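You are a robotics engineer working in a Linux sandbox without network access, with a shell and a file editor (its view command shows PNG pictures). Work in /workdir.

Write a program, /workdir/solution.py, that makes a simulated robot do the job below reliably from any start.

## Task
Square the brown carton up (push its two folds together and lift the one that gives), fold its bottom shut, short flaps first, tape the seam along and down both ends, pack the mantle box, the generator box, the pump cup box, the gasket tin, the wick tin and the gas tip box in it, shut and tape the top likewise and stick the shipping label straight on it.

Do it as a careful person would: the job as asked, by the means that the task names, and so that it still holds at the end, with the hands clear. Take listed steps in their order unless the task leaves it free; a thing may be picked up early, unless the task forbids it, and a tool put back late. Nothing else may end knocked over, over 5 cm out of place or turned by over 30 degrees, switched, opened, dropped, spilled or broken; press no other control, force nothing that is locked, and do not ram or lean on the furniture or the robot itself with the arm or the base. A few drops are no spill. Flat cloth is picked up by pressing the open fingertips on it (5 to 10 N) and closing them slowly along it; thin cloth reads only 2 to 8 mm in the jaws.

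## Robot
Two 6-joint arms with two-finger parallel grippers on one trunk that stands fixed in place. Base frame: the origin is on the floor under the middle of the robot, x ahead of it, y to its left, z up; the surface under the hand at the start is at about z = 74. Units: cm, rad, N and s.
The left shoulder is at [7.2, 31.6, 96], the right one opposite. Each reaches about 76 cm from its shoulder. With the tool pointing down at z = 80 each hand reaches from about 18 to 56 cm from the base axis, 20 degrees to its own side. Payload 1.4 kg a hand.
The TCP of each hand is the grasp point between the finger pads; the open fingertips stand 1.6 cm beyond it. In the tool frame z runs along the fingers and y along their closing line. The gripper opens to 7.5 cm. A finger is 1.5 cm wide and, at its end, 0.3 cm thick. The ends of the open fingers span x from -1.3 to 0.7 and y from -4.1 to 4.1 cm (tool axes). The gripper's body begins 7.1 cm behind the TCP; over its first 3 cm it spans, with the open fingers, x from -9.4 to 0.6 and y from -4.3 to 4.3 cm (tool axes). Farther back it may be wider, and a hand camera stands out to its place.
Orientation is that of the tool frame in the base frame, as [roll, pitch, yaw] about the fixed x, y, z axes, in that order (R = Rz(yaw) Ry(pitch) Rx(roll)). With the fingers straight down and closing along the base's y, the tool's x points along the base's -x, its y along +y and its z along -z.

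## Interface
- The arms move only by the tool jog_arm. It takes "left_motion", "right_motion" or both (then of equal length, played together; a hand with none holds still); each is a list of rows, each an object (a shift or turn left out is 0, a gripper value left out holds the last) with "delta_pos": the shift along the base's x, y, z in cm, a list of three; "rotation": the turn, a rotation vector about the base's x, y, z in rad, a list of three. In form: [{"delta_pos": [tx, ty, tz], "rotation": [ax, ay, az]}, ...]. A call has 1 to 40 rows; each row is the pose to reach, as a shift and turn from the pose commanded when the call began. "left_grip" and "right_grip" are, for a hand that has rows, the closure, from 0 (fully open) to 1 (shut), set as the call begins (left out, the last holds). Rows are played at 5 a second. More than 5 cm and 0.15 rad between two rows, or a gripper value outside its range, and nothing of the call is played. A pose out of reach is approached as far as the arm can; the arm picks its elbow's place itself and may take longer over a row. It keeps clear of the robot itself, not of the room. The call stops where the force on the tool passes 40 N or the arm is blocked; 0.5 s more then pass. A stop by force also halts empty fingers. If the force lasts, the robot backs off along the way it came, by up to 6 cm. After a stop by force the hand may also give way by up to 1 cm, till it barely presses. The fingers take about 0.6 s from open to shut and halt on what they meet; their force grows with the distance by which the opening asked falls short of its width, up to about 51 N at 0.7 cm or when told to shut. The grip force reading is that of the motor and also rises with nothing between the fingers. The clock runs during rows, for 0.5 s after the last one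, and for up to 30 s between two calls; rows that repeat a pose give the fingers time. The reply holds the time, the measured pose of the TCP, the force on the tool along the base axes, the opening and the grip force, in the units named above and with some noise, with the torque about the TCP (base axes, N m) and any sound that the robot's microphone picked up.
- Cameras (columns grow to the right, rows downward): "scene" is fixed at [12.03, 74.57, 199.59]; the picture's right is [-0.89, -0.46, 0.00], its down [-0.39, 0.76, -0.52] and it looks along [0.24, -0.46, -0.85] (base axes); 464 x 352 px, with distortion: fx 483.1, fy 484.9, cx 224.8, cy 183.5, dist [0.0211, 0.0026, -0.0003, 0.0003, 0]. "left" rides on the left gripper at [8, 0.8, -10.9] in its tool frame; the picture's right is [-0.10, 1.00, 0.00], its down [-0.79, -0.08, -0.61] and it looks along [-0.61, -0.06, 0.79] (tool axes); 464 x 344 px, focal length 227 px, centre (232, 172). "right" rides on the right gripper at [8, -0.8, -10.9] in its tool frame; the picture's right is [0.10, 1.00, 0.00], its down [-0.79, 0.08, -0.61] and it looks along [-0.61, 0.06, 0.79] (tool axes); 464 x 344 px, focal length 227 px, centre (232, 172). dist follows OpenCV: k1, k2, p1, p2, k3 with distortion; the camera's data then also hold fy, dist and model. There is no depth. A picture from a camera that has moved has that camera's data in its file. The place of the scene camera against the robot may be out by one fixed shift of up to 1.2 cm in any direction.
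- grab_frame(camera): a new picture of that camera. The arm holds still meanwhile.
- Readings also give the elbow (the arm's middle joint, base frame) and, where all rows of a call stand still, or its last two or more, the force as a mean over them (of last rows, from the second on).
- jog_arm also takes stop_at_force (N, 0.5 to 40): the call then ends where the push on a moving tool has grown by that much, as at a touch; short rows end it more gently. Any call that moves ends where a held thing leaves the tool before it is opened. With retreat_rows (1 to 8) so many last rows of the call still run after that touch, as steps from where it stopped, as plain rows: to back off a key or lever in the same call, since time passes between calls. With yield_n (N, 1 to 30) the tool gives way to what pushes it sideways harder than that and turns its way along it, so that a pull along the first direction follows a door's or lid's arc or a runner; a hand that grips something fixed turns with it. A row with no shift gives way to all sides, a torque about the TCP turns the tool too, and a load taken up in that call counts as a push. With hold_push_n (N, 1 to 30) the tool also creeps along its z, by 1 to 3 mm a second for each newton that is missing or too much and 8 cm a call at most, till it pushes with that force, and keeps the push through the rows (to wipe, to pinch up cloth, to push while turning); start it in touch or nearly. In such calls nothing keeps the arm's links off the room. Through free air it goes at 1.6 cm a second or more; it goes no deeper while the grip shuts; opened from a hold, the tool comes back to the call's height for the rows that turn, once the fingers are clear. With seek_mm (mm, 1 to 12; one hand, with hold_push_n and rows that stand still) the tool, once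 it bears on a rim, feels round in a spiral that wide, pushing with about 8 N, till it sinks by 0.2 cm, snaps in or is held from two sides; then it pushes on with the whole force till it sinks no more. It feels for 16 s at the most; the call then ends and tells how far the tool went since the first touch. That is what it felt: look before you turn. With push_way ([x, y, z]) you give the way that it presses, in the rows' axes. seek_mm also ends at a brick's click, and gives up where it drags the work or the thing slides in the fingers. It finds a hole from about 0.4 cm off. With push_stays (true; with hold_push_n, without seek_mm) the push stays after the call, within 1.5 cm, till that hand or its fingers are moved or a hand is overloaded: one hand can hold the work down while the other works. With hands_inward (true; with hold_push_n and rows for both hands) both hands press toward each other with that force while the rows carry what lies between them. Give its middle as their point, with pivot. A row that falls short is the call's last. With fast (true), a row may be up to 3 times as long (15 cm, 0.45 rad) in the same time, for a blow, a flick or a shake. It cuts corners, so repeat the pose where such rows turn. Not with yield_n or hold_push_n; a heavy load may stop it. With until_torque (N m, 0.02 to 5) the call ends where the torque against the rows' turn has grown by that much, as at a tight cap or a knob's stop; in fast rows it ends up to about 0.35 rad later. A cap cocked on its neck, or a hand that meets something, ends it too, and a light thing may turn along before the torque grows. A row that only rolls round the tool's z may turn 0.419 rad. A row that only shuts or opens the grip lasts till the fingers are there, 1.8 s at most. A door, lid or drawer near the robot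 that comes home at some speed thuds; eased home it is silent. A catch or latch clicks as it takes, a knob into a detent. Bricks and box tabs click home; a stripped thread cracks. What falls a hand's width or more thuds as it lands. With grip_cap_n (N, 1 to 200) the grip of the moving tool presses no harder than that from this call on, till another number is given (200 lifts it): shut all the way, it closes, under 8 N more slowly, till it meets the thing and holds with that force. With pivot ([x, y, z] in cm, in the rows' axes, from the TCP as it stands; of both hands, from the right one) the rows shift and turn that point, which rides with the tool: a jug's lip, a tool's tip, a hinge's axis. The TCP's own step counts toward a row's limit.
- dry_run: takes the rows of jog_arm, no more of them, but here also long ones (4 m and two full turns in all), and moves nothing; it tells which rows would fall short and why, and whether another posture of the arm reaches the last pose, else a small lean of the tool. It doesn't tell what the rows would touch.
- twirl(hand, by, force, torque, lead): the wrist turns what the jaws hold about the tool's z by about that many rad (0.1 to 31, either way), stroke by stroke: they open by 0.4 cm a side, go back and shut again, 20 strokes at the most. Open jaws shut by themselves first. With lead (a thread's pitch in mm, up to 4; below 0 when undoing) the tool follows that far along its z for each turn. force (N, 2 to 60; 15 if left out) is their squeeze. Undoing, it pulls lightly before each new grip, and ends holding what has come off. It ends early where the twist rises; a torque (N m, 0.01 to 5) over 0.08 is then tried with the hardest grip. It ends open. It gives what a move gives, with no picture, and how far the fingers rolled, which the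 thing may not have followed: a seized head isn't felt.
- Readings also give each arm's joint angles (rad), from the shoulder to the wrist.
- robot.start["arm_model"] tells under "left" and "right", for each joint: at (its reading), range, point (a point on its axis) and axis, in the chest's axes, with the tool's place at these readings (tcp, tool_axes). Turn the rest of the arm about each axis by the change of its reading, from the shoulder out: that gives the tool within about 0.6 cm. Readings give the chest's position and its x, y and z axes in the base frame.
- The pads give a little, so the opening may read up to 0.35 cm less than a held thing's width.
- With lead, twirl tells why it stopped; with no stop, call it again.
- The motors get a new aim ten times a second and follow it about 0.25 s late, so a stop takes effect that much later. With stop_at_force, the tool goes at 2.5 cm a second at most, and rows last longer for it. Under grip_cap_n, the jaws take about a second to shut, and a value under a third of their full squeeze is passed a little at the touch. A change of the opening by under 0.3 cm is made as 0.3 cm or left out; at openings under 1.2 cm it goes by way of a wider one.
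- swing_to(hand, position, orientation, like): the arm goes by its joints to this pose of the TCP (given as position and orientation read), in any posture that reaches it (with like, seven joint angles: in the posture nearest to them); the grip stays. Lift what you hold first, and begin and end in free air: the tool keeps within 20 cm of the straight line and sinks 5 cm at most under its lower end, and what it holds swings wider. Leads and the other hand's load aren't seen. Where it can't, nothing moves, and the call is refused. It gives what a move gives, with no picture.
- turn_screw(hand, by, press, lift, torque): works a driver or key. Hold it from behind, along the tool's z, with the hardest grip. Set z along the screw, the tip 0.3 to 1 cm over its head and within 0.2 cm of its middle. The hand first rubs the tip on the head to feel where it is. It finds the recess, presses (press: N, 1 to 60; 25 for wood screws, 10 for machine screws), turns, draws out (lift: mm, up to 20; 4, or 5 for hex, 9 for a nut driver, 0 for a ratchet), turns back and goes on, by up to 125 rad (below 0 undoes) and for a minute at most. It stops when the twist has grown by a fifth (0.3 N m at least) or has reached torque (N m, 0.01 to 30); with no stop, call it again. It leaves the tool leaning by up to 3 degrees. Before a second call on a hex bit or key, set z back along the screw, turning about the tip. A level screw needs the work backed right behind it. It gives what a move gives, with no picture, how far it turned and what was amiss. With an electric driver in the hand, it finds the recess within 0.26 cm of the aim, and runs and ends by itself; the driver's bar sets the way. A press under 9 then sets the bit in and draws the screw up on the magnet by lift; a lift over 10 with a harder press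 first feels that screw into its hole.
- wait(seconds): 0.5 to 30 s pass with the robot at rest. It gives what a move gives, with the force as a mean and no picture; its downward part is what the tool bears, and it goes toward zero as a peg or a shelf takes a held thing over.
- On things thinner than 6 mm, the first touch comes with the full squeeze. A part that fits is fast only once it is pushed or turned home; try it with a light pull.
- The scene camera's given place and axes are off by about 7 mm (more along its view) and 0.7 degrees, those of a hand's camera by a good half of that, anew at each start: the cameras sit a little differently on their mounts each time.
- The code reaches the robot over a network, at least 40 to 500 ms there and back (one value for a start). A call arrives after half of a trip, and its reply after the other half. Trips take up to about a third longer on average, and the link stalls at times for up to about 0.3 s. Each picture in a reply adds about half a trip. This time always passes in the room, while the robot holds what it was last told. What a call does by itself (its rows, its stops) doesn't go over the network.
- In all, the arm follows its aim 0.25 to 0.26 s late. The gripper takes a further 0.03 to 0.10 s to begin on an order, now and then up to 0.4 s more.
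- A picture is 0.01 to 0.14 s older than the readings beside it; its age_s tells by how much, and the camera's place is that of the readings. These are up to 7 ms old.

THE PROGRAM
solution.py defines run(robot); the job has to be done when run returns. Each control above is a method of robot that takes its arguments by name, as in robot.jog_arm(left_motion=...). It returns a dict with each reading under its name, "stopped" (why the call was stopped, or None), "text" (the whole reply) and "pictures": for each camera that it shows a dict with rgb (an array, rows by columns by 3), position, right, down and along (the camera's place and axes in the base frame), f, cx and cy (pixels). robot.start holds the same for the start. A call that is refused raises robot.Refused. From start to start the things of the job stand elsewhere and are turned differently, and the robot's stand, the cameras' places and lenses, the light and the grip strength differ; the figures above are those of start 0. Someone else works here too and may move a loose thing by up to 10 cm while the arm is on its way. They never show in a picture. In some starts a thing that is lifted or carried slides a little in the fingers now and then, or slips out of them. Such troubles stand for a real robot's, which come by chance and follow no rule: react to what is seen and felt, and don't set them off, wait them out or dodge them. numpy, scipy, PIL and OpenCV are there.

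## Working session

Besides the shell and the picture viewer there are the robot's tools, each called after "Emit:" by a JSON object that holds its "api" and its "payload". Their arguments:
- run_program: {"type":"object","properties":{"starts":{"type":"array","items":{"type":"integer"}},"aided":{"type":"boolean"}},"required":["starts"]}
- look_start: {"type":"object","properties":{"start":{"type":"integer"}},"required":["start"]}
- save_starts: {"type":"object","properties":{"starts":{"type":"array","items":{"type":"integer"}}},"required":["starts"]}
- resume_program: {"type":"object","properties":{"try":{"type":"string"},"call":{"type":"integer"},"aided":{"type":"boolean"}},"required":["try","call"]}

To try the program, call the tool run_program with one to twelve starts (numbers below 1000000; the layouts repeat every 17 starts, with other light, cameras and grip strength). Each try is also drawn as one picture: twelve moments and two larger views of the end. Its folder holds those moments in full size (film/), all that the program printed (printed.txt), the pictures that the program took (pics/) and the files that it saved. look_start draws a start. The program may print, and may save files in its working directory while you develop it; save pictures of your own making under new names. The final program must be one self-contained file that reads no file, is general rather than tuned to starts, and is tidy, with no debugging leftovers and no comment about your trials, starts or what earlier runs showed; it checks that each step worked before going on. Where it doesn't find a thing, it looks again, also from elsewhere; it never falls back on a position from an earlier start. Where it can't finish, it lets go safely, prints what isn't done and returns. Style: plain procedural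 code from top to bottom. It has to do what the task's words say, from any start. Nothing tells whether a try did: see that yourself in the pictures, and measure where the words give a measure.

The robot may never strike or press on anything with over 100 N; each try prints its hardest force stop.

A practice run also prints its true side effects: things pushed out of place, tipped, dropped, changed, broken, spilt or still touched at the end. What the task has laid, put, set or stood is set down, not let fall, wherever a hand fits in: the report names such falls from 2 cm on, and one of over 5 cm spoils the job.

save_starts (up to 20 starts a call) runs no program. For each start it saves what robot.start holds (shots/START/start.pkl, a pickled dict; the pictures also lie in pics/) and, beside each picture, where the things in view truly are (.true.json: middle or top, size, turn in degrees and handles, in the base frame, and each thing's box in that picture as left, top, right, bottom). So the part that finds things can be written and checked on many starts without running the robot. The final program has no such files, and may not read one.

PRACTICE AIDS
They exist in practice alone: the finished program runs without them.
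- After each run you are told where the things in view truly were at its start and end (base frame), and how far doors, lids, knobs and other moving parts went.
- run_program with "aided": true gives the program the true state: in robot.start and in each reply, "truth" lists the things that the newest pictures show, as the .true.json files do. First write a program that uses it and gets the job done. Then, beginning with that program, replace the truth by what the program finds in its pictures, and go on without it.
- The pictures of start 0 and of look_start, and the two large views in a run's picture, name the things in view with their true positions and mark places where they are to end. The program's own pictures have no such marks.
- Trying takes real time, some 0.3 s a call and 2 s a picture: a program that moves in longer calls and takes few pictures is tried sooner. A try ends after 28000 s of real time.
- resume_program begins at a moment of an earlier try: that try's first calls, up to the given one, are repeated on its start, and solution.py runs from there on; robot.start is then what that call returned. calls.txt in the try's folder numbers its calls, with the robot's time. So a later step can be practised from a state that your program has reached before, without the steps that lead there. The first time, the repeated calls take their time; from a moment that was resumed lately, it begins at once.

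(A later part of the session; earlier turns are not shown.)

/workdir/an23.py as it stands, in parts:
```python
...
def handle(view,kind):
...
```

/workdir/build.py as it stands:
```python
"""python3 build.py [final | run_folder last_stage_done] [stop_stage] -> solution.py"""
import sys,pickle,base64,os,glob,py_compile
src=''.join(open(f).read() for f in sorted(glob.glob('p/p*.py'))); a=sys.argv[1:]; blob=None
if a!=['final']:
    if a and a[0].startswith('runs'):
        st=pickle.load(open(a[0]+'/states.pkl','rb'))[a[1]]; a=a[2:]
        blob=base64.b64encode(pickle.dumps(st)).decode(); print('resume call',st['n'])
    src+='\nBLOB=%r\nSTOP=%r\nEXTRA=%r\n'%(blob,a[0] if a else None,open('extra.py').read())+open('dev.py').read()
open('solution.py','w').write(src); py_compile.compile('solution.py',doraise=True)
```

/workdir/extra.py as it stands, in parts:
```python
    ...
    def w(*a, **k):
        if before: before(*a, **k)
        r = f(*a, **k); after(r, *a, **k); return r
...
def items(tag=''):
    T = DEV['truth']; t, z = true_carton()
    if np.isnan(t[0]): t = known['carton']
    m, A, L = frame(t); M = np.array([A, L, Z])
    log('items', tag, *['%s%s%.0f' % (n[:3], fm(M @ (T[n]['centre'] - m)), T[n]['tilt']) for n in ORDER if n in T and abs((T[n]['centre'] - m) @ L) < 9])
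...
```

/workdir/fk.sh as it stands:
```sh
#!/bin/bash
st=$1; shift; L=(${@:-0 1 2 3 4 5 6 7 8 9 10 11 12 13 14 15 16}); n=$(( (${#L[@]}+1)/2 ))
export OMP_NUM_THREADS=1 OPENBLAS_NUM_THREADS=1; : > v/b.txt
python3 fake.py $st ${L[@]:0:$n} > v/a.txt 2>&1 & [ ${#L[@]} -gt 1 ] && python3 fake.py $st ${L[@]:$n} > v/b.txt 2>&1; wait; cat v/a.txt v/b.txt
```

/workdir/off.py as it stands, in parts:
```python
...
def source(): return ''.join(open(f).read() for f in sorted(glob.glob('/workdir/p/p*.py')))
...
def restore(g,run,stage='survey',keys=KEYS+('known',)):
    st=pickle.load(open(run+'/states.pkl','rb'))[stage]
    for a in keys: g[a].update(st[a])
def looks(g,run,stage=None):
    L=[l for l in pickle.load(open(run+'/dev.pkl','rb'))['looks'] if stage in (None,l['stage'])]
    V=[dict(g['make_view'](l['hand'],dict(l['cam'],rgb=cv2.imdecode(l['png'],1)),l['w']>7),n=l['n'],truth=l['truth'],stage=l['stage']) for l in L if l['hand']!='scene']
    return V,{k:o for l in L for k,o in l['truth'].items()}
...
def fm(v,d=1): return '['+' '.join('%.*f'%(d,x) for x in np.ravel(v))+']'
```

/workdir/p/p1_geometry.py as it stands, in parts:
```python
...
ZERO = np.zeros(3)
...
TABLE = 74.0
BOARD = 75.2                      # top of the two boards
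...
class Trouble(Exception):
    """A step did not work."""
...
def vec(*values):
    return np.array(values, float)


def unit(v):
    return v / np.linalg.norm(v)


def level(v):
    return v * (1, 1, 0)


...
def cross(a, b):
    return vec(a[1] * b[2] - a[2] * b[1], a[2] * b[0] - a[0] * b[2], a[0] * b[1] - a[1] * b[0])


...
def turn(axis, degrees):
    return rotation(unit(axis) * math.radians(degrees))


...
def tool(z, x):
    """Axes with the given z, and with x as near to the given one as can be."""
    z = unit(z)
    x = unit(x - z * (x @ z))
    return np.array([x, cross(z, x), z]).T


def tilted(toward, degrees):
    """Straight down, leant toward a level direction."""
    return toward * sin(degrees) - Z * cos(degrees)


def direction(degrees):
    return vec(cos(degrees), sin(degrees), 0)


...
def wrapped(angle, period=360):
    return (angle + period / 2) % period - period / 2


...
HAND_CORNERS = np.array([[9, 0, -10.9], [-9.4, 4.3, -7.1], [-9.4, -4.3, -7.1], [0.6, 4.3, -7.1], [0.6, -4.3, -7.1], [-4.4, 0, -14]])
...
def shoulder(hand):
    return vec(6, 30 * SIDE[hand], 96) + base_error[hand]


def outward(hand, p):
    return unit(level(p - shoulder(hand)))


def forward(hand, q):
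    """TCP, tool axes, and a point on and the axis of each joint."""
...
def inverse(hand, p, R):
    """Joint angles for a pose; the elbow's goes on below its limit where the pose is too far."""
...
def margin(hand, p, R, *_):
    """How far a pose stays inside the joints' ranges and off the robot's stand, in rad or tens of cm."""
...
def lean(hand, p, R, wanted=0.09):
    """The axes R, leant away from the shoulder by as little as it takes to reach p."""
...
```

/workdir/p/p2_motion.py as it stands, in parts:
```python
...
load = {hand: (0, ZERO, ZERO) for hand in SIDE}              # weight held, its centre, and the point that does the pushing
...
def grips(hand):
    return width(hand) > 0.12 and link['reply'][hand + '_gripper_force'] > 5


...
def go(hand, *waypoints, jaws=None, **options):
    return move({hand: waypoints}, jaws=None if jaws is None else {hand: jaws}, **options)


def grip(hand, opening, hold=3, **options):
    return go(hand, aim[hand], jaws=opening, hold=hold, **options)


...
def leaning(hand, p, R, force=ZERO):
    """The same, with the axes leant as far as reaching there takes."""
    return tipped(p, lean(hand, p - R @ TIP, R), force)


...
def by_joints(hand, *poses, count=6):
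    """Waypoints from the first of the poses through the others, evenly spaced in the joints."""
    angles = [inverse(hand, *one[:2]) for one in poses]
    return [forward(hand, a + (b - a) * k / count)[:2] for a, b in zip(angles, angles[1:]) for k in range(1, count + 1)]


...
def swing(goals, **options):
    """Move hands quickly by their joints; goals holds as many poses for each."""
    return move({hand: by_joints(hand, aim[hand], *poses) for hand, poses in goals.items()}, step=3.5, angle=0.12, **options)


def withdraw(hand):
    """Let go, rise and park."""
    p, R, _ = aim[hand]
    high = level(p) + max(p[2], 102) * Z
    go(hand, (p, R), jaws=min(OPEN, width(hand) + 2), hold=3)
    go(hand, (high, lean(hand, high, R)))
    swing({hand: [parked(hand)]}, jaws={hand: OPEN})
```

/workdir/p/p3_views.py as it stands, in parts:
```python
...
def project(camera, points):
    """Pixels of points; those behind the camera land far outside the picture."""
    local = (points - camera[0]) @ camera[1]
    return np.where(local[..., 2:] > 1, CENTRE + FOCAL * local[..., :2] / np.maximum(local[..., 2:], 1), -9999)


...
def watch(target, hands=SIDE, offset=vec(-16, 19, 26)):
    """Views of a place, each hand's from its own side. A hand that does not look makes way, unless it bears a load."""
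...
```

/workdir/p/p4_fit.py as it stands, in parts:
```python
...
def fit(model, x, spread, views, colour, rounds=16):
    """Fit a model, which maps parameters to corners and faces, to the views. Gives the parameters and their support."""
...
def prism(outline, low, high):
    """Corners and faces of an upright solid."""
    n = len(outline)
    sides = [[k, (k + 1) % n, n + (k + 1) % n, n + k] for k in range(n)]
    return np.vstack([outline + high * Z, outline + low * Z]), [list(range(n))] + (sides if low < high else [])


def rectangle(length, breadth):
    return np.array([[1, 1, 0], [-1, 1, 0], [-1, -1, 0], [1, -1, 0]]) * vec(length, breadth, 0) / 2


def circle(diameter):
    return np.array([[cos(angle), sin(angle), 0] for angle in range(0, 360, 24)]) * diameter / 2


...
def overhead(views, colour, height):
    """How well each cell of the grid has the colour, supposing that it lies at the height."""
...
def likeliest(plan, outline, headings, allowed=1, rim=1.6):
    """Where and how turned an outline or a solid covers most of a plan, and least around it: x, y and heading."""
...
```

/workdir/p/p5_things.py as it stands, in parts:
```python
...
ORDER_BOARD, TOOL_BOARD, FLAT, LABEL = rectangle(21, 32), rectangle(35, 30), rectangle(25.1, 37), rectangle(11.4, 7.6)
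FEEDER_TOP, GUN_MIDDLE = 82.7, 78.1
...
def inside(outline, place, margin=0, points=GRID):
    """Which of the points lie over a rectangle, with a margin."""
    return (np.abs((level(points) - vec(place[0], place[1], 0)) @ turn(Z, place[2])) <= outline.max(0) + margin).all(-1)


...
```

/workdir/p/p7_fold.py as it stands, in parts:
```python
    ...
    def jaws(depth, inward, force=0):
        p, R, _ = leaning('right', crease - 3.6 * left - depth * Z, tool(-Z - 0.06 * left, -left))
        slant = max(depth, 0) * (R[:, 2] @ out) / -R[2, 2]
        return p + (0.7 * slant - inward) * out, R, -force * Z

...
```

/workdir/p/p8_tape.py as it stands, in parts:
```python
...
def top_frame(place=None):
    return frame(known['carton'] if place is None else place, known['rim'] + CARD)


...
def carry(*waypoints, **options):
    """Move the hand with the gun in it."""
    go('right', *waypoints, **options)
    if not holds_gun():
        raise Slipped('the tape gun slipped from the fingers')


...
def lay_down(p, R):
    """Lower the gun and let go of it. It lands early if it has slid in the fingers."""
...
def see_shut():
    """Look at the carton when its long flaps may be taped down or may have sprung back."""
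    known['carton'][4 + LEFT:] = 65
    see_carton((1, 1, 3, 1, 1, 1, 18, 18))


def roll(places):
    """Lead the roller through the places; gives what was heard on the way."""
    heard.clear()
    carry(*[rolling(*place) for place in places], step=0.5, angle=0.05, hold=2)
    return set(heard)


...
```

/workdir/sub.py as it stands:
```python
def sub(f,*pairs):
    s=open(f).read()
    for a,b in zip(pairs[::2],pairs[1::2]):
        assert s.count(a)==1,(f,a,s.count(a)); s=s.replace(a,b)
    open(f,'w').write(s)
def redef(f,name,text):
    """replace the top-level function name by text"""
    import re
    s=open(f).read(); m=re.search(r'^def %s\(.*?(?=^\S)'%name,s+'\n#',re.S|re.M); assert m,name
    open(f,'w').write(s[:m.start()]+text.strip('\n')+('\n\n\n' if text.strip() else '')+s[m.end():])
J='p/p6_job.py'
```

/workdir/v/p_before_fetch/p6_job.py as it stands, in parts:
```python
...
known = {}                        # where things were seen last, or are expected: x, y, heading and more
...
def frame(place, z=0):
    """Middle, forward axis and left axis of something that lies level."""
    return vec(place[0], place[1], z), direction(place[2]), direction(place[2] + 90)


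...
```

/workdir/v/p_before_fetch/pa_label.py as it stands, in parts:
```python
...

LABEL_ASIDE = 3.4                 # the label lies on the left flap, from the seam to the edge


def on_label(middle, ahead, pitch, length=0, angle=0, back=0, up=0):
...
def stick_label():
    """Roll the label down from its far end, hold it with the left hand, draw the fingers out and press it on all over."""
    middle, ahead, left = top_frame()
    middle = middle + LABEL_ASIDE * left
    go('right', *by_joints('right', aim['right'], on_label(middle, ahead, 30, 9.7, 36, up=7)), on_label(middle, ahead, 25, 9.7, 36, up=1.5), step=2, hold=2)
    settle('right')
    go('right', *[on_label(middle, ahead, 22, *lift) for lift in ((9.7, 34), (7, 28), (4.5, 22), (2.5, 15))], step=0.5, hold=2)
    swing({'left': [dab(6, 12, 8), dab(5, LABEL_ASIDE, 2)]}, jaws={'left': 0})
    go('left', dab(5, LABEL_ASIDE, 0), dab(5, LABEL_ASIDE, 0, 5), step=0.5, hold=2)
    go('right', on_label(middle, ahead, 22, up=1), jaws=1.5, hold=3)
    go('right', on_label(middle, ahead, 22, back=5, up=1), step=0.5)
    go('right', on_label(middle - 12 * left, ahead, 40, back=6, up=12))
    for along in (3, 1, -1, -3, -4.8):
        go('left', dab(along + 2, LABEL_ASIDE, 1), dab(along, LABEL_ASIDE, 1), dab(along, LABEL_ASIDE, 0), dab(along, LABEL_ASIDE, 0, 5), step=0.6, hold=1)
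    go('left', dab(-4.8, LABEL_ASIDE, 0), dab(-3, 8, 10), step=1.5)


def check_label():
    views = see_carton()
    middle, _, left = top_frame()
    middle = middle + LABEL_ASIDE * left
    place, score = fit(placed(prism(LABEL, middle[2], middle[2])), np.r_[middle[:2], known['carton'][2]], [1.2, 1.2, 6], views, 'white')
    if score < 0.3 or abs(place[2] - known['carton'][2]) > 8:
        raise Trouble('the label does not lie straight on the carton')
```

```bash
cd /workdir && cp p/p8b_fetch.py v/p8b_old.py && cat > p/p8b_fetch.py <<'E'


# ---------------------------------------------------------------- a gun that has fallen

# The gun's parts about the middle of its handle.
HANDLE, TAPE_ROLL = prism(rectangle(12.6, 2.15), -1.4, 1.4), prism(circle(11) + vec(12.35, 2.78, 0), -2.4, 2.4)
ROLLER = vec(22.85, -3.08, 0)
GUN_HULL = np.vstack([HANDLE[0], TAPE_ROLL[0], prism(rectangle(3, 3) + ROLLER, -2.9, 2.9)[0]])
RESTS = ((0, 0), (0, 180), (22, -90), (6, 90))            # rise of its nose and roll: hub up, hub down, and on either edge


def gun_axes(yaw, rise, roll):
    return turn(Z, yaw) @ turn(Y, -rise) @ turn(X, roll)


def tumbled(solid):
    """The model of a part of the gun, seen from any side: the handle's middle, and the gun's heading, rise and roll."""
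    corners, faces = solid
    return lambda x: (corners @ gun_axes(*x[3:]).T + x[:3], faces + [[len(faces[0]) + k for k in faces[0]]])


def find_handle(views):
    return likeliest(overhead(views, 'red', 77.5), rectangle(12.6, 2.4), range(0, 180, 9), ~inside(ORDER_BOARD, known['order board'], 2))


def find_fallen_gun(views):
    """The red handle tells where the gun lies, and the roll of tape which way round. Gives the place and how clear that is."""
    x, y, angle, _ = find_handle(views)
    options = []
    for end, rest in itertools.product((0, 180), RESTS):
        place, score = fit(tumbled(HANDLE), (x, y, 77.3, angle + end, *rest), (1.2, 1.2, 1, 5, 5, 3), views, 'red', 12)
        options.append((place, min(1, score / 0.3) * fit(tumbled(TAPE_ROLL), place, (0.4, 0.4, 0.4, 2, 3, 8), views, 'orange', 8)[1]))
    return max(options, key=lambda option: option[1])


def view_from_above(target, aside=0):
    """The right hand's view of a place, from as nearly above it as the arm reaches."""
    out = outward('right', target)
    back = max(0, np.linalg.norm(level(target - shoulder('right'))) - 24)
    return watch(target, ['right'], (33 * Z - back * out + aside * cross(Z, out)) * (1, -1, 1))[0]


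def see_fallen_gun():
    x, y = known['table edge'], known['gun home'][1] + 10
    views = []
    for target in ((x + 18, y - 5), (x + 3, y + 4), (x + 36, y + 4), (64, -4)):
        views.append(view_from_above(vec(*target, TABLE)))
        guess = find_handle(views)
        if guess[3] > 0.3:
            middle, along, _ = frame(guess, 77)
            along = along * np.sign(along @ outward('right', middle))
            place, score = find_fallen_gun([view_from_above(middle + end * along, aside) for end, aside in ((-4, 0), (4, -6), (10, 5))])
            if score > 0.1:
                return place
    raise Trouble('the fallen tape gun is not to be seen')


def floor_under(points):
    """The height of what lies under the points, or close beside them. The wall and the instruction sheet count as very high."""
    things = ((TOOL_BOARD, known['tool board'], 0, BOARD), (rectangle(17, 12), known['label'], 1, FEEDER_TOP),
              (rectangle(23, 16), known['carton'], 1, known['rim'] + 4))
    heights = [np.where(inside(outline, place, room, points), top, TABLE) for outline, place, room, top in things]
    return np.max(heights + [200 * ((points[:, 1] < known['label'][1] - 8) | (points[:, 0] > known['sheet']))], axis=0)


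def has_room(p, R, carried=np.zeros((0, 3))):
    """Whether the right hand and its wrist can be at a pose, with points that the hand carries."""
    wrist = forward('right', inverse('right', p, R))[2][3:5] - (0, 2, 4)
    points = np.vstack([p + np.vstack([HAND_CORNERS, carried]) @ R.T, wrist])
    return (points[:, 2] > floor_under(points) + 1).all() and margin('right', p, R) > 0.04


def topple_gun(place):
    """Push a gun that stands on its edge over by the top of its roll, so that its hub comes up."""
    axes = gun_axes(*place[3:])
    hub, top = unit(level(axes[:, 2])), place[:3] + axes @ TAPE_ROLL[0].mean(0) + 3.6 * Z
    for tilt, twist in itertools.product((0, 12, 24, 36), (0, 30, -30)):
        R = tool(tilted(hub, tilt), -turn(Z, twist) @ outward('right', top))
        way = [leaning('right', top + out * hub + up * Z, R)[:2] for out, up in ((1, 10), (4.2, 3), (4.2, 0), (-3, 0), (-3, 10))]
        if all(has_room(*waypoint) for waypoint in way):
            swing({'right': way[:1]}, jaws={'right': 0})
            return go('right', *way[1:], step=0.7)
    raise Trouble('the fallen tape gun is out of reach')


def grips_on_gun(place):
    """The ways to take the handle from above: the hand's pose, and the same in the gun's axes once that has settled in the jaws."""
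    axes = gun_axes(*place[3:])
    for side, pitch, along, facing in itertools.product((0, 12, -12), (15, 0, 30, -15, 45), (3.5, 1, -2), (1, -1)):
        held = along * X - 0.4 * Z, tool(tilted(X, pitch), -facing * X)
        p, R = place[:3] + axes @ held[0], axes @ turn(X, side) @ held[1]
        p[2] = max(p[2], floor_under(p[None])[0] + 2)
        if has_room(p, R) and has_room(p - 4 * R[:, 2], R):
            yield (p, R), held


def rests_for_gun():
    """Poses for the gun to lie at on its board, the nearest to its home first."""
    home = known['gun home']
    middle = frame(home, GUN_MIDDLE)[0] - turn(Z, home[2]) @ (ROLLER - 8 * X)
    places = itertools.product(range(-120, 121, 20), (0, 4, -4, 8, -8), (0, 3, 6))
    for yaw, ahead, aside in sorted(places, key=lambda place: abs(place[0]) / 5 + abs(place[1]) + place[2]):
        axes = turn(Z, home[2] + yaw)
        p = middle + vec(ahead, aside, 0) - 8 * axes[:, 0]
        if floor_under(p + GUN_HULL @ axes.T).max() == BOARD and p[0] > known['table edge'] + 3:
            yield p, axes


def plan_fetch(place):
    """The hand's poses to pick the gun up at, to carry it through and to lay it down at."""
    options = list(grips_on_gun(place))
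    for (middle, axes), (pick, (offset, R)) in itertools.product(rests_for_gun(), options):
        rest = middle + axes @ offset, axes @ R
        for height in (10, 17, 26) if has_room(*rest) else ():
            ends = [(p + height * Z, lean('right', p + height * Z, S, 0.05)) for p, S in (pick, rest)]
            way = ends[:1] + by_joints('right', *ends)
            if all(has_room(*waypoint, (GUN_HULL - offset) @ R) for waypoint in way):
                return pick, way, rest
    raise Trouble('the fallen tape gun is out of reach')


def fetch_gun():
    """Bring the gun back to its place, hub up. That may take several grips."""
    see_shut()
    for _ in range(6):
        place = see_fallen_gun()
        axes = gun_axes(*place[3:])
        known['gun'] = np.r_[(place[:3] + axes @ ROLLER)[:2], wrapped(place[3])]
        if axes[2, 2] > 0.98 and (np.abs(known['gun'] - known['gun home']) < (3, 3, 9)).all():
            return
        if axes[2, 2] < -0.7:
            raise Trouble('the fallen tape gun lies on its hub')
        if axes[2, 2] < 0.7:
            topple_gun(place)
            continue
        (p, R), way, rest = plan_fetch(place)
        swing({'right': way[:1]}, jaws={'right': 6}, grip_cap_n=200)
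        go('right', (p - 4 * R[:, 2], R))
        go('right', (p, R), step=0.6, hold=2)
        grip('right', 0, hold=5)
        load['right'] = (5, (place[:3] + axes @ vec(8.85, 0.9, 0) - p) @ R, ZERO)
        try:
            carry((p + 3 * Z, R), way[0], step=0.8)
            carry(*way[1:], (rest[0] + 5 * Z, rest[1]), step=1.5, angle=0.06, hold=2)
            lay_down(*rest)
        except Slipped:
            withdraw('right')
    raise Trouble('the tape gun cannot be put back')


def recover_gun():
    """What can be done without the gun goes on even if that stays where it fell."""
    try:
        fetch_gun()
    except Trouble as trouble:
        known['gun lost'] = str(trouble)
        withdraw('right')


def check_gun():
    if 'gun lost' in known:
        raise Trouble(known['gun lost'])
E
cat > an34.py <<'E'
import sys,time
from off import *
G={}; exec(source(),G); globals().update({k:v for k,v in G.items() if not k.startswith('__')})
G['swing']=lambda g,**k:None; G['go']=lambda h,*w,**k:' '.join(fm(a[0],0) for a in w)+' z'+fm(w[1][1][:,2])
P=[(17,(30.8,-25,78.1,-8,0,0)),(18,(70,-20,77.4,200,22,-90)),(19,(27.8,-23,74.6,10,34,-90)),(16,(20.4,-23.1,75.4,0,29,-90)),(21,(60,-3,77.4,241,22,-90)),(22,(37.3,-50.3,78.1,28,0,0)),(26,(37.6,-25.4,76.9,16,0,0)),(19,(27.8,-28,77,0,0,0))]
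for s,x in P:
    restore(G,'runs/142_start%d'%s if s>16 else 'runs/140_start16','fold_flaps'); G['known']['gun home']=known['gun']; t=time.time(); x=np.array(x,float)
    try:
        if x[5]: o=topple_gun(x)
        else: pick,way,rest=plan_fetch(x); o='%s z%s up %.0f -> %s z%s x%s'%(fm(pick[0]),fm(pick[1][:,2]),way[0][0][2]-pick[0][2],fm(rest[0]),fm(rest[1][:,2]),fm(rest[1][:,0]))
    except Trouble as e: o=str(e)
    print(s,o,'%.1fs'%(time.time()-t))
E
python3 an34.py; python3 build.py runs/142_start19 169 tape_seam
```

```text
17 [34.3 -25.5 77.7] z[0.3 -0.0 -1.0] up 10 -> [42.6 -26.4 77.7] z[0.3 -0.0 -1.0] x[-1.0 0.0 -0.3] 0.1s
18 [59 -28 87] [59 -28 84] [57 -22 85] [56 -22 94] z[0.3 0.0 -1.0] 0.0s
19 [39 -17 87] [39 -17 84] [40 -24 84] [40 -24 94] z[-0.1 0.4 -0.9] 0.0s
16 [32 -20 87] [32 -20 84] [32 -27 84] [32 -27 94] z[-0.0 0.4 -0.9] 0.0s
21 the fallen tape gun is out of reach 0.0s
22 [40.4 -48.7 77.7] z[0.2 0.1 -1.0] up 10 -> [34.3 -44.0 77.7] z[0.3 -0.0 -1.0] x[-1.0 0.0 -0.3] 0.1s
26 [41.0 -24.4 76.5] z[0.2 0.1 -1.0] up 10 -> [41.8 -36.0 77.7] z[0.3 0.0 -1.0] x[-1.0 -0.0 -0.3] 0.1s
19 [31.3 -28.0 76.6] z[0.3 0.0 -1.0] up 10 -> [45.3 -37.5 77.7] z[0.3 0.0 -1.0] x[-1.0 -0.0 -0.3] 0.1s
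resume call 169
```

Emit:
{"api": "resume_program", "payload": {"try": "runs/142_start19", "call": 169, "aided": true}}

```text
start 19: the program ran to its end; ended at 431 s after 22 calls; force stops 0; side effects: none; picture: runs/147_start19/film.png
truly, at the start (base frame, cm): brown carton middle [47.0, -0.2, 74.2], turned -90.0 degrees; mantle box middle [56.9, 23.1, 76.7], turned 168.0 degrees; brown carton inside top [42.5, -0.2, 81.8], turned -90.0 degrees; generator box middle [60.3, 44.3, 76.4], turned 168.0 degrees; pump cup box middle [46.6, 25.0, 76.6], turned 172.0 degrees; gasket tin middle [59.3, 33.3, 76.4], turned 167.0 degrees; wick tin middle [48.5, 35.3, 76.8], turned 172.0 degrees; gas tip box middle [49.5, 46.3, 76.5], turned 172.0 degrees; brown carton front bottom flap middle [38.1, -0.2, 74.2], turned to 0.0 degrees (shut 90.0, open 0.0); brown carton back bottom flap middle [38.1, -15.2, 75.1], turned to 0.0 degrees (shut 90.0, open 0.0); brown carton left bottom flap middle [38.5, 3.3, 74.8], turned to 0.0 degrees (shut 90.0, open 0.0); copper reserve cap middle [42.5, 61.2, 76.1], turned -90.0 degrees; brown carton back wall middle [47.0, -15.2, 75.1], turned to 178.0 degrees (shut 90.0, open 0.0); brown carton left wall middle [47.0, 3.3, 74.8], turned to 2.0 degrees (shut 90.0, open 0.0); winged air valve middle [42.5, 68.3, 76.2], turned -90.0 degrees; black outer flame cap middle [51.0, 61.2, 76.4], turned -90.0 degrees
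truly, at the end (base frame, cm): brown carton middle [38.1, 0.4, 86.6], turned -169.0 degrees; mantle box middle [56.9, 23.1, 76.7], turned 168.0 degrees; generator box middle [60.3, 44.3, 76.4], turned 168.0 degrees; pump cup box middle [46.6, 25.0, 76.6], turned 172.0 degrees; gasket tin middle [59.3, 33.3, 76.4], turned 167.0 degrees; wick tin middle [48.5, 35.3, 76.8], turned 172.0 degrees; gas tip box middle [49.5, 46.3, 76.5], turned 172.0 degrees; shipping label middle [51.0, -51.5, 82.7], turned -90.0 degrees; brown carton back bottom flap middle [40.3, -11.7, 94.0], turned to 53.0 degrees (shut 90.0, open 0.0); brown carton right bottom flap middle [32.3, -8.6, 91.5], turned to 87.6 degrees (shut 90.0, open 0.0); brown carton back wall middle [40.9, -14.7, 86.6], turned to 90.6 degrees (shut 90.0, open 0.0); brown carton right wall middle [28.5, -9.3, 86.6], turned to 89.4 degrees (shut 90.0, open 0.0); red tape gun middle [35.9, -21.6, 78.1], turned 10.0 degrees; brown carton front bottom flap middle [38.7, -2.6, 94.0], turned to 53.0 degrees (shut 90.0, open 0.0); brown carton left bottom flap middle [46.7, -5.7, 91.3], turned to 90.1 degrees (shut 90.0, open 0.0); brown carton back top flap middle [40.9, -14.6, 77.8], turned to 1.5 degrees (shut 90.0, open 0.0)
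truly, parts that move: brown carton front bottom flap turns from 90 (shut) to 0 (open) degrees: 0 at the start, -0.4 to 90.3 on the way, 53 at the end; brown carton back bottom flap turns from 90 (shut) to 0 (open) degrees: 0 at the start, -7.8 to 90.3 on the way, 53 at the end; brown carton left bottom flap turns from 90 (shut) to 0 (open) degrees: 0 at the start, 0 to 169.9 on the way, 90.1 at the end; brown carton back wall turns from 90 (shut) to 0 (open) degrees: 178 at the start, 45 to 178 on the way, 90.6 at the end; brown carton left wall turns from 90 (shut) to 0 (open) degrees: 2 at the start, 2 to 135 on the way, 89.4 at the end; brown carton back top flap turns from 90 (shut) to 0 (open) degrees: 0 at the start, -1.5 to 4.2 on the way, 1.5 at the end; brown carton left top flap turns from 90 (shut) to 0 (open) degrees: 0 at the start, -1.3 to 0 on the way, -1.1 at the end; brown carton front top flap turns from 90 (shut) to 0 (open) degrees: 0 at the start, -0.8 to 4.4 on the way, 1.6 at the end
DONE 191 430.5
```

```bash
cd /workdir && cat runs/147_start19/log.txt | cut -c1-200
```

```text
169 -- tape_seam
178 carton [39.4 -7.0] [12 -0 90 90 52 68] 0.31 true [39.5 -7.1] [11 -1 90 88 53 53] z86.6
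188 fallen seen [27.7 -22.9 76.2 15.0 10.0 85.0] true ([35.9, -21.6, 78.1], [[27.3, -23.1, 74.3]], 10.0, 90)
191 recovered the fallen tape gun is out of reach
191 DONE
```

```bash
cd /workdir && cat > an39.py <<'E'
import sys
from off import *
G={}; exec(source(),G); globals().update({k:v for k,v in G.items() if not k.startswith('__')})
run='runs/147_start19'
restore(G,run,'178'); V,T=looks(G,run); W=V[-3:]; print([v['n'] for v in V])
x, y, angle, _ = find_handle(W); print(x,y,angle); O=[]
for end, rest in itertools.product((0, 180), RESTS):
    place, score = fit(tumbled(HANDLE), (x, y, 77.3, angle + end, *rest), (1.2, 1.2, 1, 5, 5, 3), W, 'red', 12)
    p2,s2=fit(tumbled(TAPE_ROLL), place, (0.4, 0.4, 0.4, 2, 3, 8), W, 'orange', 8); O.append((s2,place,p2))
    print(fm(place),fm(p2),'%.2f %.2f'%(score,s2))
ims=[]; _,place,p2=max(O,key=lambda o:o[0])
for v in W:
    im=v['rgb'].copy()
    for c,f in (tumbled(HANDLE)(place),tumbled(TAPE_ROLL)(p2)):
        px=project(v['camera'],c)
        for face in (f[0],f[-1]): cv2.polylines(im,[px[face].astype(np.int32)],True,(0,255,0),1)
    ims.append(im)
cv2.imwrite('v/a.png',np.hstack(ims)[...,::-1])
E
python3 an39.py
```

```text
[177, 178, 180, 182, 184, 186, 188]
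28.000000000000014 -22.799999999999244 18.0
[27.6 -22.7 76.4 16.7 7.4 -5.5] [27.9 -23.5 76.4 13.5 10.2 0.5] 0.25 0.06
[27.6 -22.7 76.4 16.7 7.4 174.5] [27.5 -22.4 76.2 18.0 10.3 172.8] 0.25 0.15
[27.7 -22.9 76.0 14.0 26.0 -94.4] [27.7 -23.0 75.8 11.3 27.2 -90.1] 0.41 0.28
[27.7 -22.9 76.2 15.0 10.0 85.0] [27.8 -22.9 75.5 13.5 5.5 93.8] 0.38 0.29
[27.9 -23.6 75.3 188.2 -5.0 -1.0] [28.5 -23.8 75.3 190.3 -5.8 -8.7] 0.30 0.02
[27.9 -23.6 75.3 188.2 -5.0 179.0] [28.5 -23.3 75.5 185.5 -1.7 181.4] 0.30 0.00
[27.5 -22.9 78.4 193.0 18.1 -89.4] [28.2 -22.8 78.4 192.9 19.7 -93.4] 0.33 0.01
[27.7 -23.0 76.2 194.3 -4.2 94.0] [28.2 -22.9 76.1 193.9 -1.1 89.7] 0.36 0.02
```

View /workdir/v/a.png

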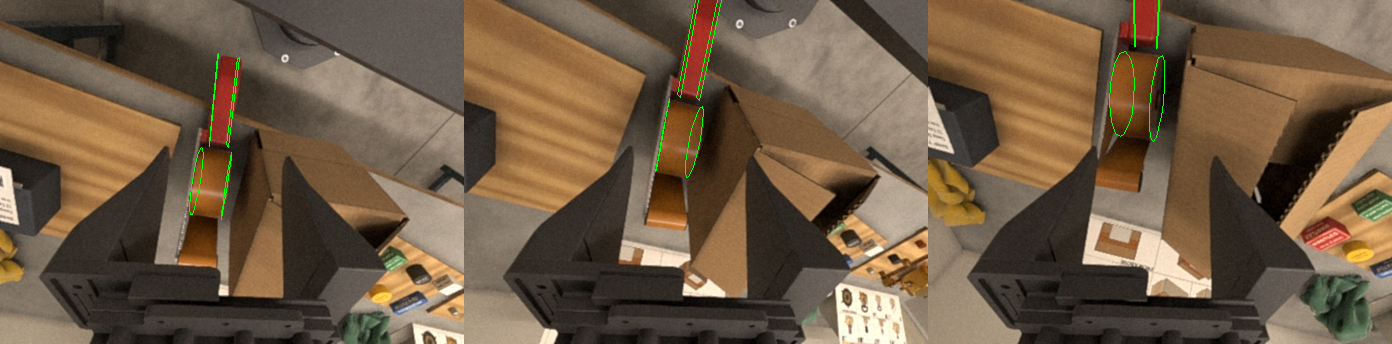

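```bash
cd /workdir && python3 - <<'E'
from sub import *
sub('p/p8b_fetch.py',"RESTS = ((0, 0), (0, 180), (22, -90), (6, 90))            # rise of its nose and roll: hub up, hub down, and on either edge",
"RESTS = ((0, 0), (0, 180), (26, -90))                     # rise of its nose and roll: hub up, hub down, and on its edge")
E
python3 build.py runs/142_start19 169 tape_seam
```

```text
resume call 169
```

Emit:
{"api": "resume_program", "payload": {"try": "runs/142_start19", "call": 169, "aided": true}}

```text
start 19: the program ran to its end; ended at 494 s after 51 calls; force stops 0; side effects: none; picture: runs/148_start19/film.png
truly, at the start (base frame, cm): brown carton middle [47.0, -0.2, 74.2], turned -90.0 degrees; mantle box middle [56.9, 23.1, 76.7], turned 168.0 degrees; brown carton inside top [42.5, -0.2, 81.8], turned -90.0 degrees; generator box middle [60.3, 44.3, 76.4], turned 168.0 degrees; pump cup box middle [46.6, 25.0, 76.6], turned 172.0 degrees; gasket tin middle [59.3, 33.3, 76.4], turned 167.0 degrees; wick tin middle [48.5, 35.3, 76.8], turned 172.0 degrees; gas tip box middle [49.5, 46.3, 76.5], turned 172.0 degrees; brown carton front bottom flap middle [38.1, -0.2, 74.2], turned to 0.0 degrees (shut 90.0, open 0.0); brown carton back bottom flap middle [38.1, -15.2, 75.1], turned to 0.0 degrees (shut 90.0, open 0.0); brown carton left bottom flap middle [38.5, 3.3, 74.8], turned to 0.0 degrees (shut 90.0, open 0.0); copper reserve cap middle [42.5, 61.2, 76.1], turned -90.0 degrees; brown carton back wall middle [47.0, -15.2, 75.1], turned to 178.0 degrees (shut 90.0, open 0.0); brown carton left wall middle [47.0, 3.3, 74.8], turned to 2.0 degrees (shut 90.0, open 0.0); winged air valve middle [42.5, 68.3, 76.2],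 turned -90.0 degrees; black outer flame cap middle [51.0, 61.2, 76.4], turned -90.0 degrees
truly, at the end (base frame, cm): brown carton middle [38.1, 0.4, 86.6], turned -169.0 degrees; mantle box middle [56.9, 23.1, 76.7], turned 168.0 degrees; generator box middle [60.3, 44.3, 76.4], turned 168.0 degrees; pump cup box middle [46.6, 25.0, 76.6], turned 172.0 degrees; gasket tin middle [59.3, 33.3, 76.4], turned 167.0 degrees; wick tin middle [48.5, 35.3, 76.8], turned 172.0 degrees; gas tip box middle [49.5, 46.3, 76.5], turned 172.0 degrees; shipping label middle [51.0, -51.5, 82.7], turned -90.0 degrees; brown carton back bottom flap middle [40.3, -11.7, 94.0], turned to 53.0 degrees (shut 90.0, open 0.0); brown carton back wall middle [40.9, -14.7, 86.6], turned to 90.6 degrees (shut 90.0, open 0.0); brown carton right bottom flap middle [32.3, -8.6, 91.5], turned to 87.6 degrees (shut 90.0, open 0.0); red tape gun middle [50.0, -36.1, 78.1], turned 0.0 degrees; brown carton left bottom flap middle [46.7, -5.7, 91.3], turned to 90.1 degrees (shut 90.0, open 0.0); brown carton back top flap middle [40.9, -14.6, 77.8], turned to 1.5 degrees (shut 90.0, open 0.0); brown carton right wall middle [28.5, -9.3, 86.6], turned to 89.4 degrees (shut 90.0, open 0.0); brown carton front bottom flap middle [38.7, -2.6, 94.0], turned to 53.0 degrees (shut 90.0, open 0.0)
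truly, parts that move: brown carton front bottom flap turns from 90 (shut) to 0 (open) degrees: 0 at the start, 0 to 53 on the way, 53 at the end; brown carton back bottom flap turns from 90 (shut) to 0 (open) degrees: 0 at the start, 0 to 53 on the way, 53 at the end; brown carton left bottom flap turns from 90 (shut) to 0 (open) degrees: 0 at the start, 0 to 90.1 on the way, 90.1 at the end; brown carton back wall turns from 90 (shut) to 0 (open) degrees: 178 at the start, 90.6 to 178 on the way, 90.6 at the end; brown carton left wall turns from 90 (shut) to 0 (open) degrees: 2 at the start, 2 to 89.4 on the way, 89.4 at the end; brown carton right bottom flap turns from 90 (shut) to 0 (open) degrees: 87.6 at the start, 87.6 to 87.6 on the way, 87.6 at the end; brown carton right wall turns from 90 (shut) to 0 (open) degrees: 89.4 at the start, 89.4 to 89.4 on the way, 89.4 at the end; brown carton back top flap turns from 90 (shut) to 0 (open) degrees: 1.5 at the start, 1.5 to 1.5 on the way, 1.5 at the end
DONE 220 493.9
```

```bash
cd /workdir && cat runs/148_start19/log.txt | cut -c1-200
```

```text
169 -- tape_seam
178 carton [39.4 -7.0] [12 -0 90 90 53 68] 0.33 true [39.5 -7.1] [11 -1 90 88 53 53] z86.6
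188 fallen seen [27.7 -22.9 76.0 13.4 27.2 -89.2] true ([35.9, -21.6, 78.1], [[27.3, -23.1, 74.3]], 10.0, 90)
201 fallen seen [30.3 -27.3 78.1 4.8 -3.8 -7.0] true ([38.6, -25.2, 77.6], [[29.4, -27.7, 78.1]], 5.0, 12)
201 plan [33.8 -27.0 77.4] [0.2 -0.1 -1.0] -> [45.3 -37.6 77.7] [0.3 0.0 -1.0]
207 laying w2.20
212 laid
220 fallen seen [41.8 -37.6 78.0 -0.2 -2.9 -0.6] true ([50.0, -36.1, 78.1], [[40.6, -37.8, 78.1]], 0.0, 0)
220 recovered None
220 DONE
```

```bash
cd /workdir && cp v/extra_base.py extra.py && grep -hE '^[0-9]+ label end' runs/1[34]*/log.txt | sed 's/.*) //' | tr '\n' ' '; echo; grep -hE '^[0-9]+ label (up|seen)' runs/143*/log.txt | cut -c1-120 | head -12; (./fk.sh check_label 2>&1 | tail -30 | cut -c1-220)
```

```text
[-0.1 3.2 -2.0] [-0.4 3.6 -2.0] [-0.2 3.5 -2.0] [0.3 3.3 -1.0] [-0.3 4.0 0.0] [-0.0 3.4 -2.0] [0.0 3.2 -3.0] [-0.1 3.5 -1.0] [-0.1 3.6 -1.0] [-0.0 3.5 -1.0] [0.1 3.6 -2.0] [-0.3 3.5 -2.0] [-0.4 2.7 -2.0] [-0.2 2.8 -2.0] [-0.2 3.4 -2.0] [-0.0 2.9 -3.0] [-0.0 3.5 -2.0] [-0.0 3.3 -4.0] [-0.3 3.6 -1.0] 
36 label seen [50.7 -49.8 4.3 -0.2] 0.79
425 label seen [50.9 -50.0 4.3 -0.2] 0.84
427 label seen [51.0 -50.1 4.2 -0.1] 0.84
435 label seen [61.5 -50.8 -39.4 0.0] 0.03
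437 label up ([49.3, -50.1, 94.5], -86.0, 46, [90.6, 98.4]) [-5.3 -44.5 -7.0]
36 label seen [41.5 -51.4 -0.9 -0.2] 0.78
416 label seen [41.5 -51.6 -1.5 0.1] 0.85
418 label seen [41.7 -51.6 -1.6 0.0] 0.83
425 label seen [55.0 -51.5 -11.5 0.1] 0.04
427 label up ([39.8, -51.7, 94.7], -92.0, 45, [90.8, 98.5]) [-13.6 -45.7 -12.0]
36 label seen [39.2 -52.7 0.8 0.0] 0.82
435 label seen [39.3 -52.9 0.5 -0.0] 0.87
0 FAILED tape_seam 95 KeyError('right_gripper_force') grips:240 < holds_gun:1375 < take_gun:1405 < tape_seam:1550 [39 -5 14]0.06
1 FAILED tape_seam 89 KeyError('right_gripper_force') grips:240 < holds_gun:1375 < take_gun:1405 < tape_seam:1550 [40 -6 12]0.06
2 FAILED tape_seam 95 KeyError('right_gripper_force') grips:240 < holds_gun:1375 < take_gun:1405 < tape_seam:1550 [40 -6 10]0.06 | fold_flap arms -0.35 [54 -5 90][35 -7 94]
3 FAILED tape_seam 95 KeyError('right_gripper_force') grips:240 < holds_gun:1375 < take_gun:1405 < tape_seam:1550 [39 -6 14]0.06
4 FAILED tape_seam 95 KeyError('right_gripper_force') grips:240 < holds_gun:1375 < take_gun:1405 < tape_seam:1550 [39 -6 12]0.06 | fold_flap arms -0.57 [52 -6 90][34 -9 94]
5 FAILED tape_seam 95 KeyError('right_gripper_force') grips:240 < holds_gun:1375 < take_gun:1405 < tape_seam:1550 [39 -6 12]0.06 | hook_flap ik 0.00 r[38 -16 77]j3 | hook_flap stand -0.01 r[38 -16 78] | fold_flap arms 0.
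6 FAILED tape_seam 95 KeyError('right_gripper_force') grips:240 < holds_gun:1375 < take_gun:1405 < tape_seam:1550 [39 -6 12]0.06
7 FAILED tape_seam 113 KeyError('right_gripper_force') grips:240 < holds_gun:1375 < take_gun:1405 < tape_seam:1550 [39 -6 12]0.06 | watch/swing arms -1.02 [35 4 95][35 -15 95]
8 FAILED tape_seam 95 KeyError('right_gripper_force') grips:240 < holds_gun:1375 < take_gun:1405 < tape_seam:1550 [39 -6 12]0.06
9 FAILED tape_seam 95 KeyError('right_gripper_force') grips:240 < holds_gun:1375 < take_gun:1405 < tape_seam:1550 [39 -6 12]0.06
10 FAILED tape_seam 95 KeyError('right_gripper_force') grips:240 < holds_gun:1375 < take_gun:1405 < tape_seam:1550 [39 -6 10]0.07 | stand_up ik -0.02 r[47 -11 99]j4
11 FAILED tape_seam 95 KeyError('right_gripper_force') grips:240 < holds_gun:1375 < take_gun:1405 < tape_seam:1550 [39 -6 12]0.07
12 FAILED tape_seam 95 KeyError('right_gripper_force') grips:240 < holds_gun:1375 < take_gun:1405 < tape_seam:1550 [39 -2 14]0.06 | stand_up ik -0.03 r[35 -1 105]j4
13 FAILED tape_seam 95 KeyError('right_gripper_force') grips:240 < holds_gun:1375 < take_gun:1405 < tape_seam:1550 [39 -6 12]0.06
14 FAILED tape_seam 95 KeyError('right_gripper_force') grips:240 < holds_gun:1375 < take_gun:1405 < tape_seam:1550 [39 -6 12]0.06
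15 FAILED tape_seam 95 KeyError('right_gripper_force') grips:240 < holds_gun:1375 < take_gun:1405 < tape_seam:1550 [39 -6 12]0.06
16 FAILED tape_seam 95 KeyError('right_gripper_force') grips:240 < holds_gun:1375 < take_gun:1405 < tape_seam:1550 [40 -6 12]0.06 | hook_flap ik -0.03 r[38 -15 77]S | hook_flap stand -0.30 r[39 -14 78] | fold_flap arms 0
```

```bash
cd /workdir && grep -n "gripper_width" fake.py fake_extra.py | cut -c1-260; python3 - <<'E'
from sub import *
sub('p/pa_label.py',"""    middle, ahead, left = top_frame()
    middle = middle + LABEL_ASIDE * left
    go('right', *by""","""    middle, _, left = top_frame()
    middle, ahead = middle + LABEL_ASIDE * left, direction(known['carton'][2] + LABEL_SKEW)
    go('right', *by""","""from the seam to the edge
""","""from the seam to the edge
LABEL_SKEW = 2                    # it settles turned to the right of the fingers by so much
""")
E
python3 build.py
```

```text
fake.py:17:        def reply(r): return dict({h+'_joint angles':np.insert(r.q[h],2,0) for h in G.SIDE},**{h+'_gripper_width':r.w[h] for h in G.SIDE},stopped=None,text='',clock=0)
```

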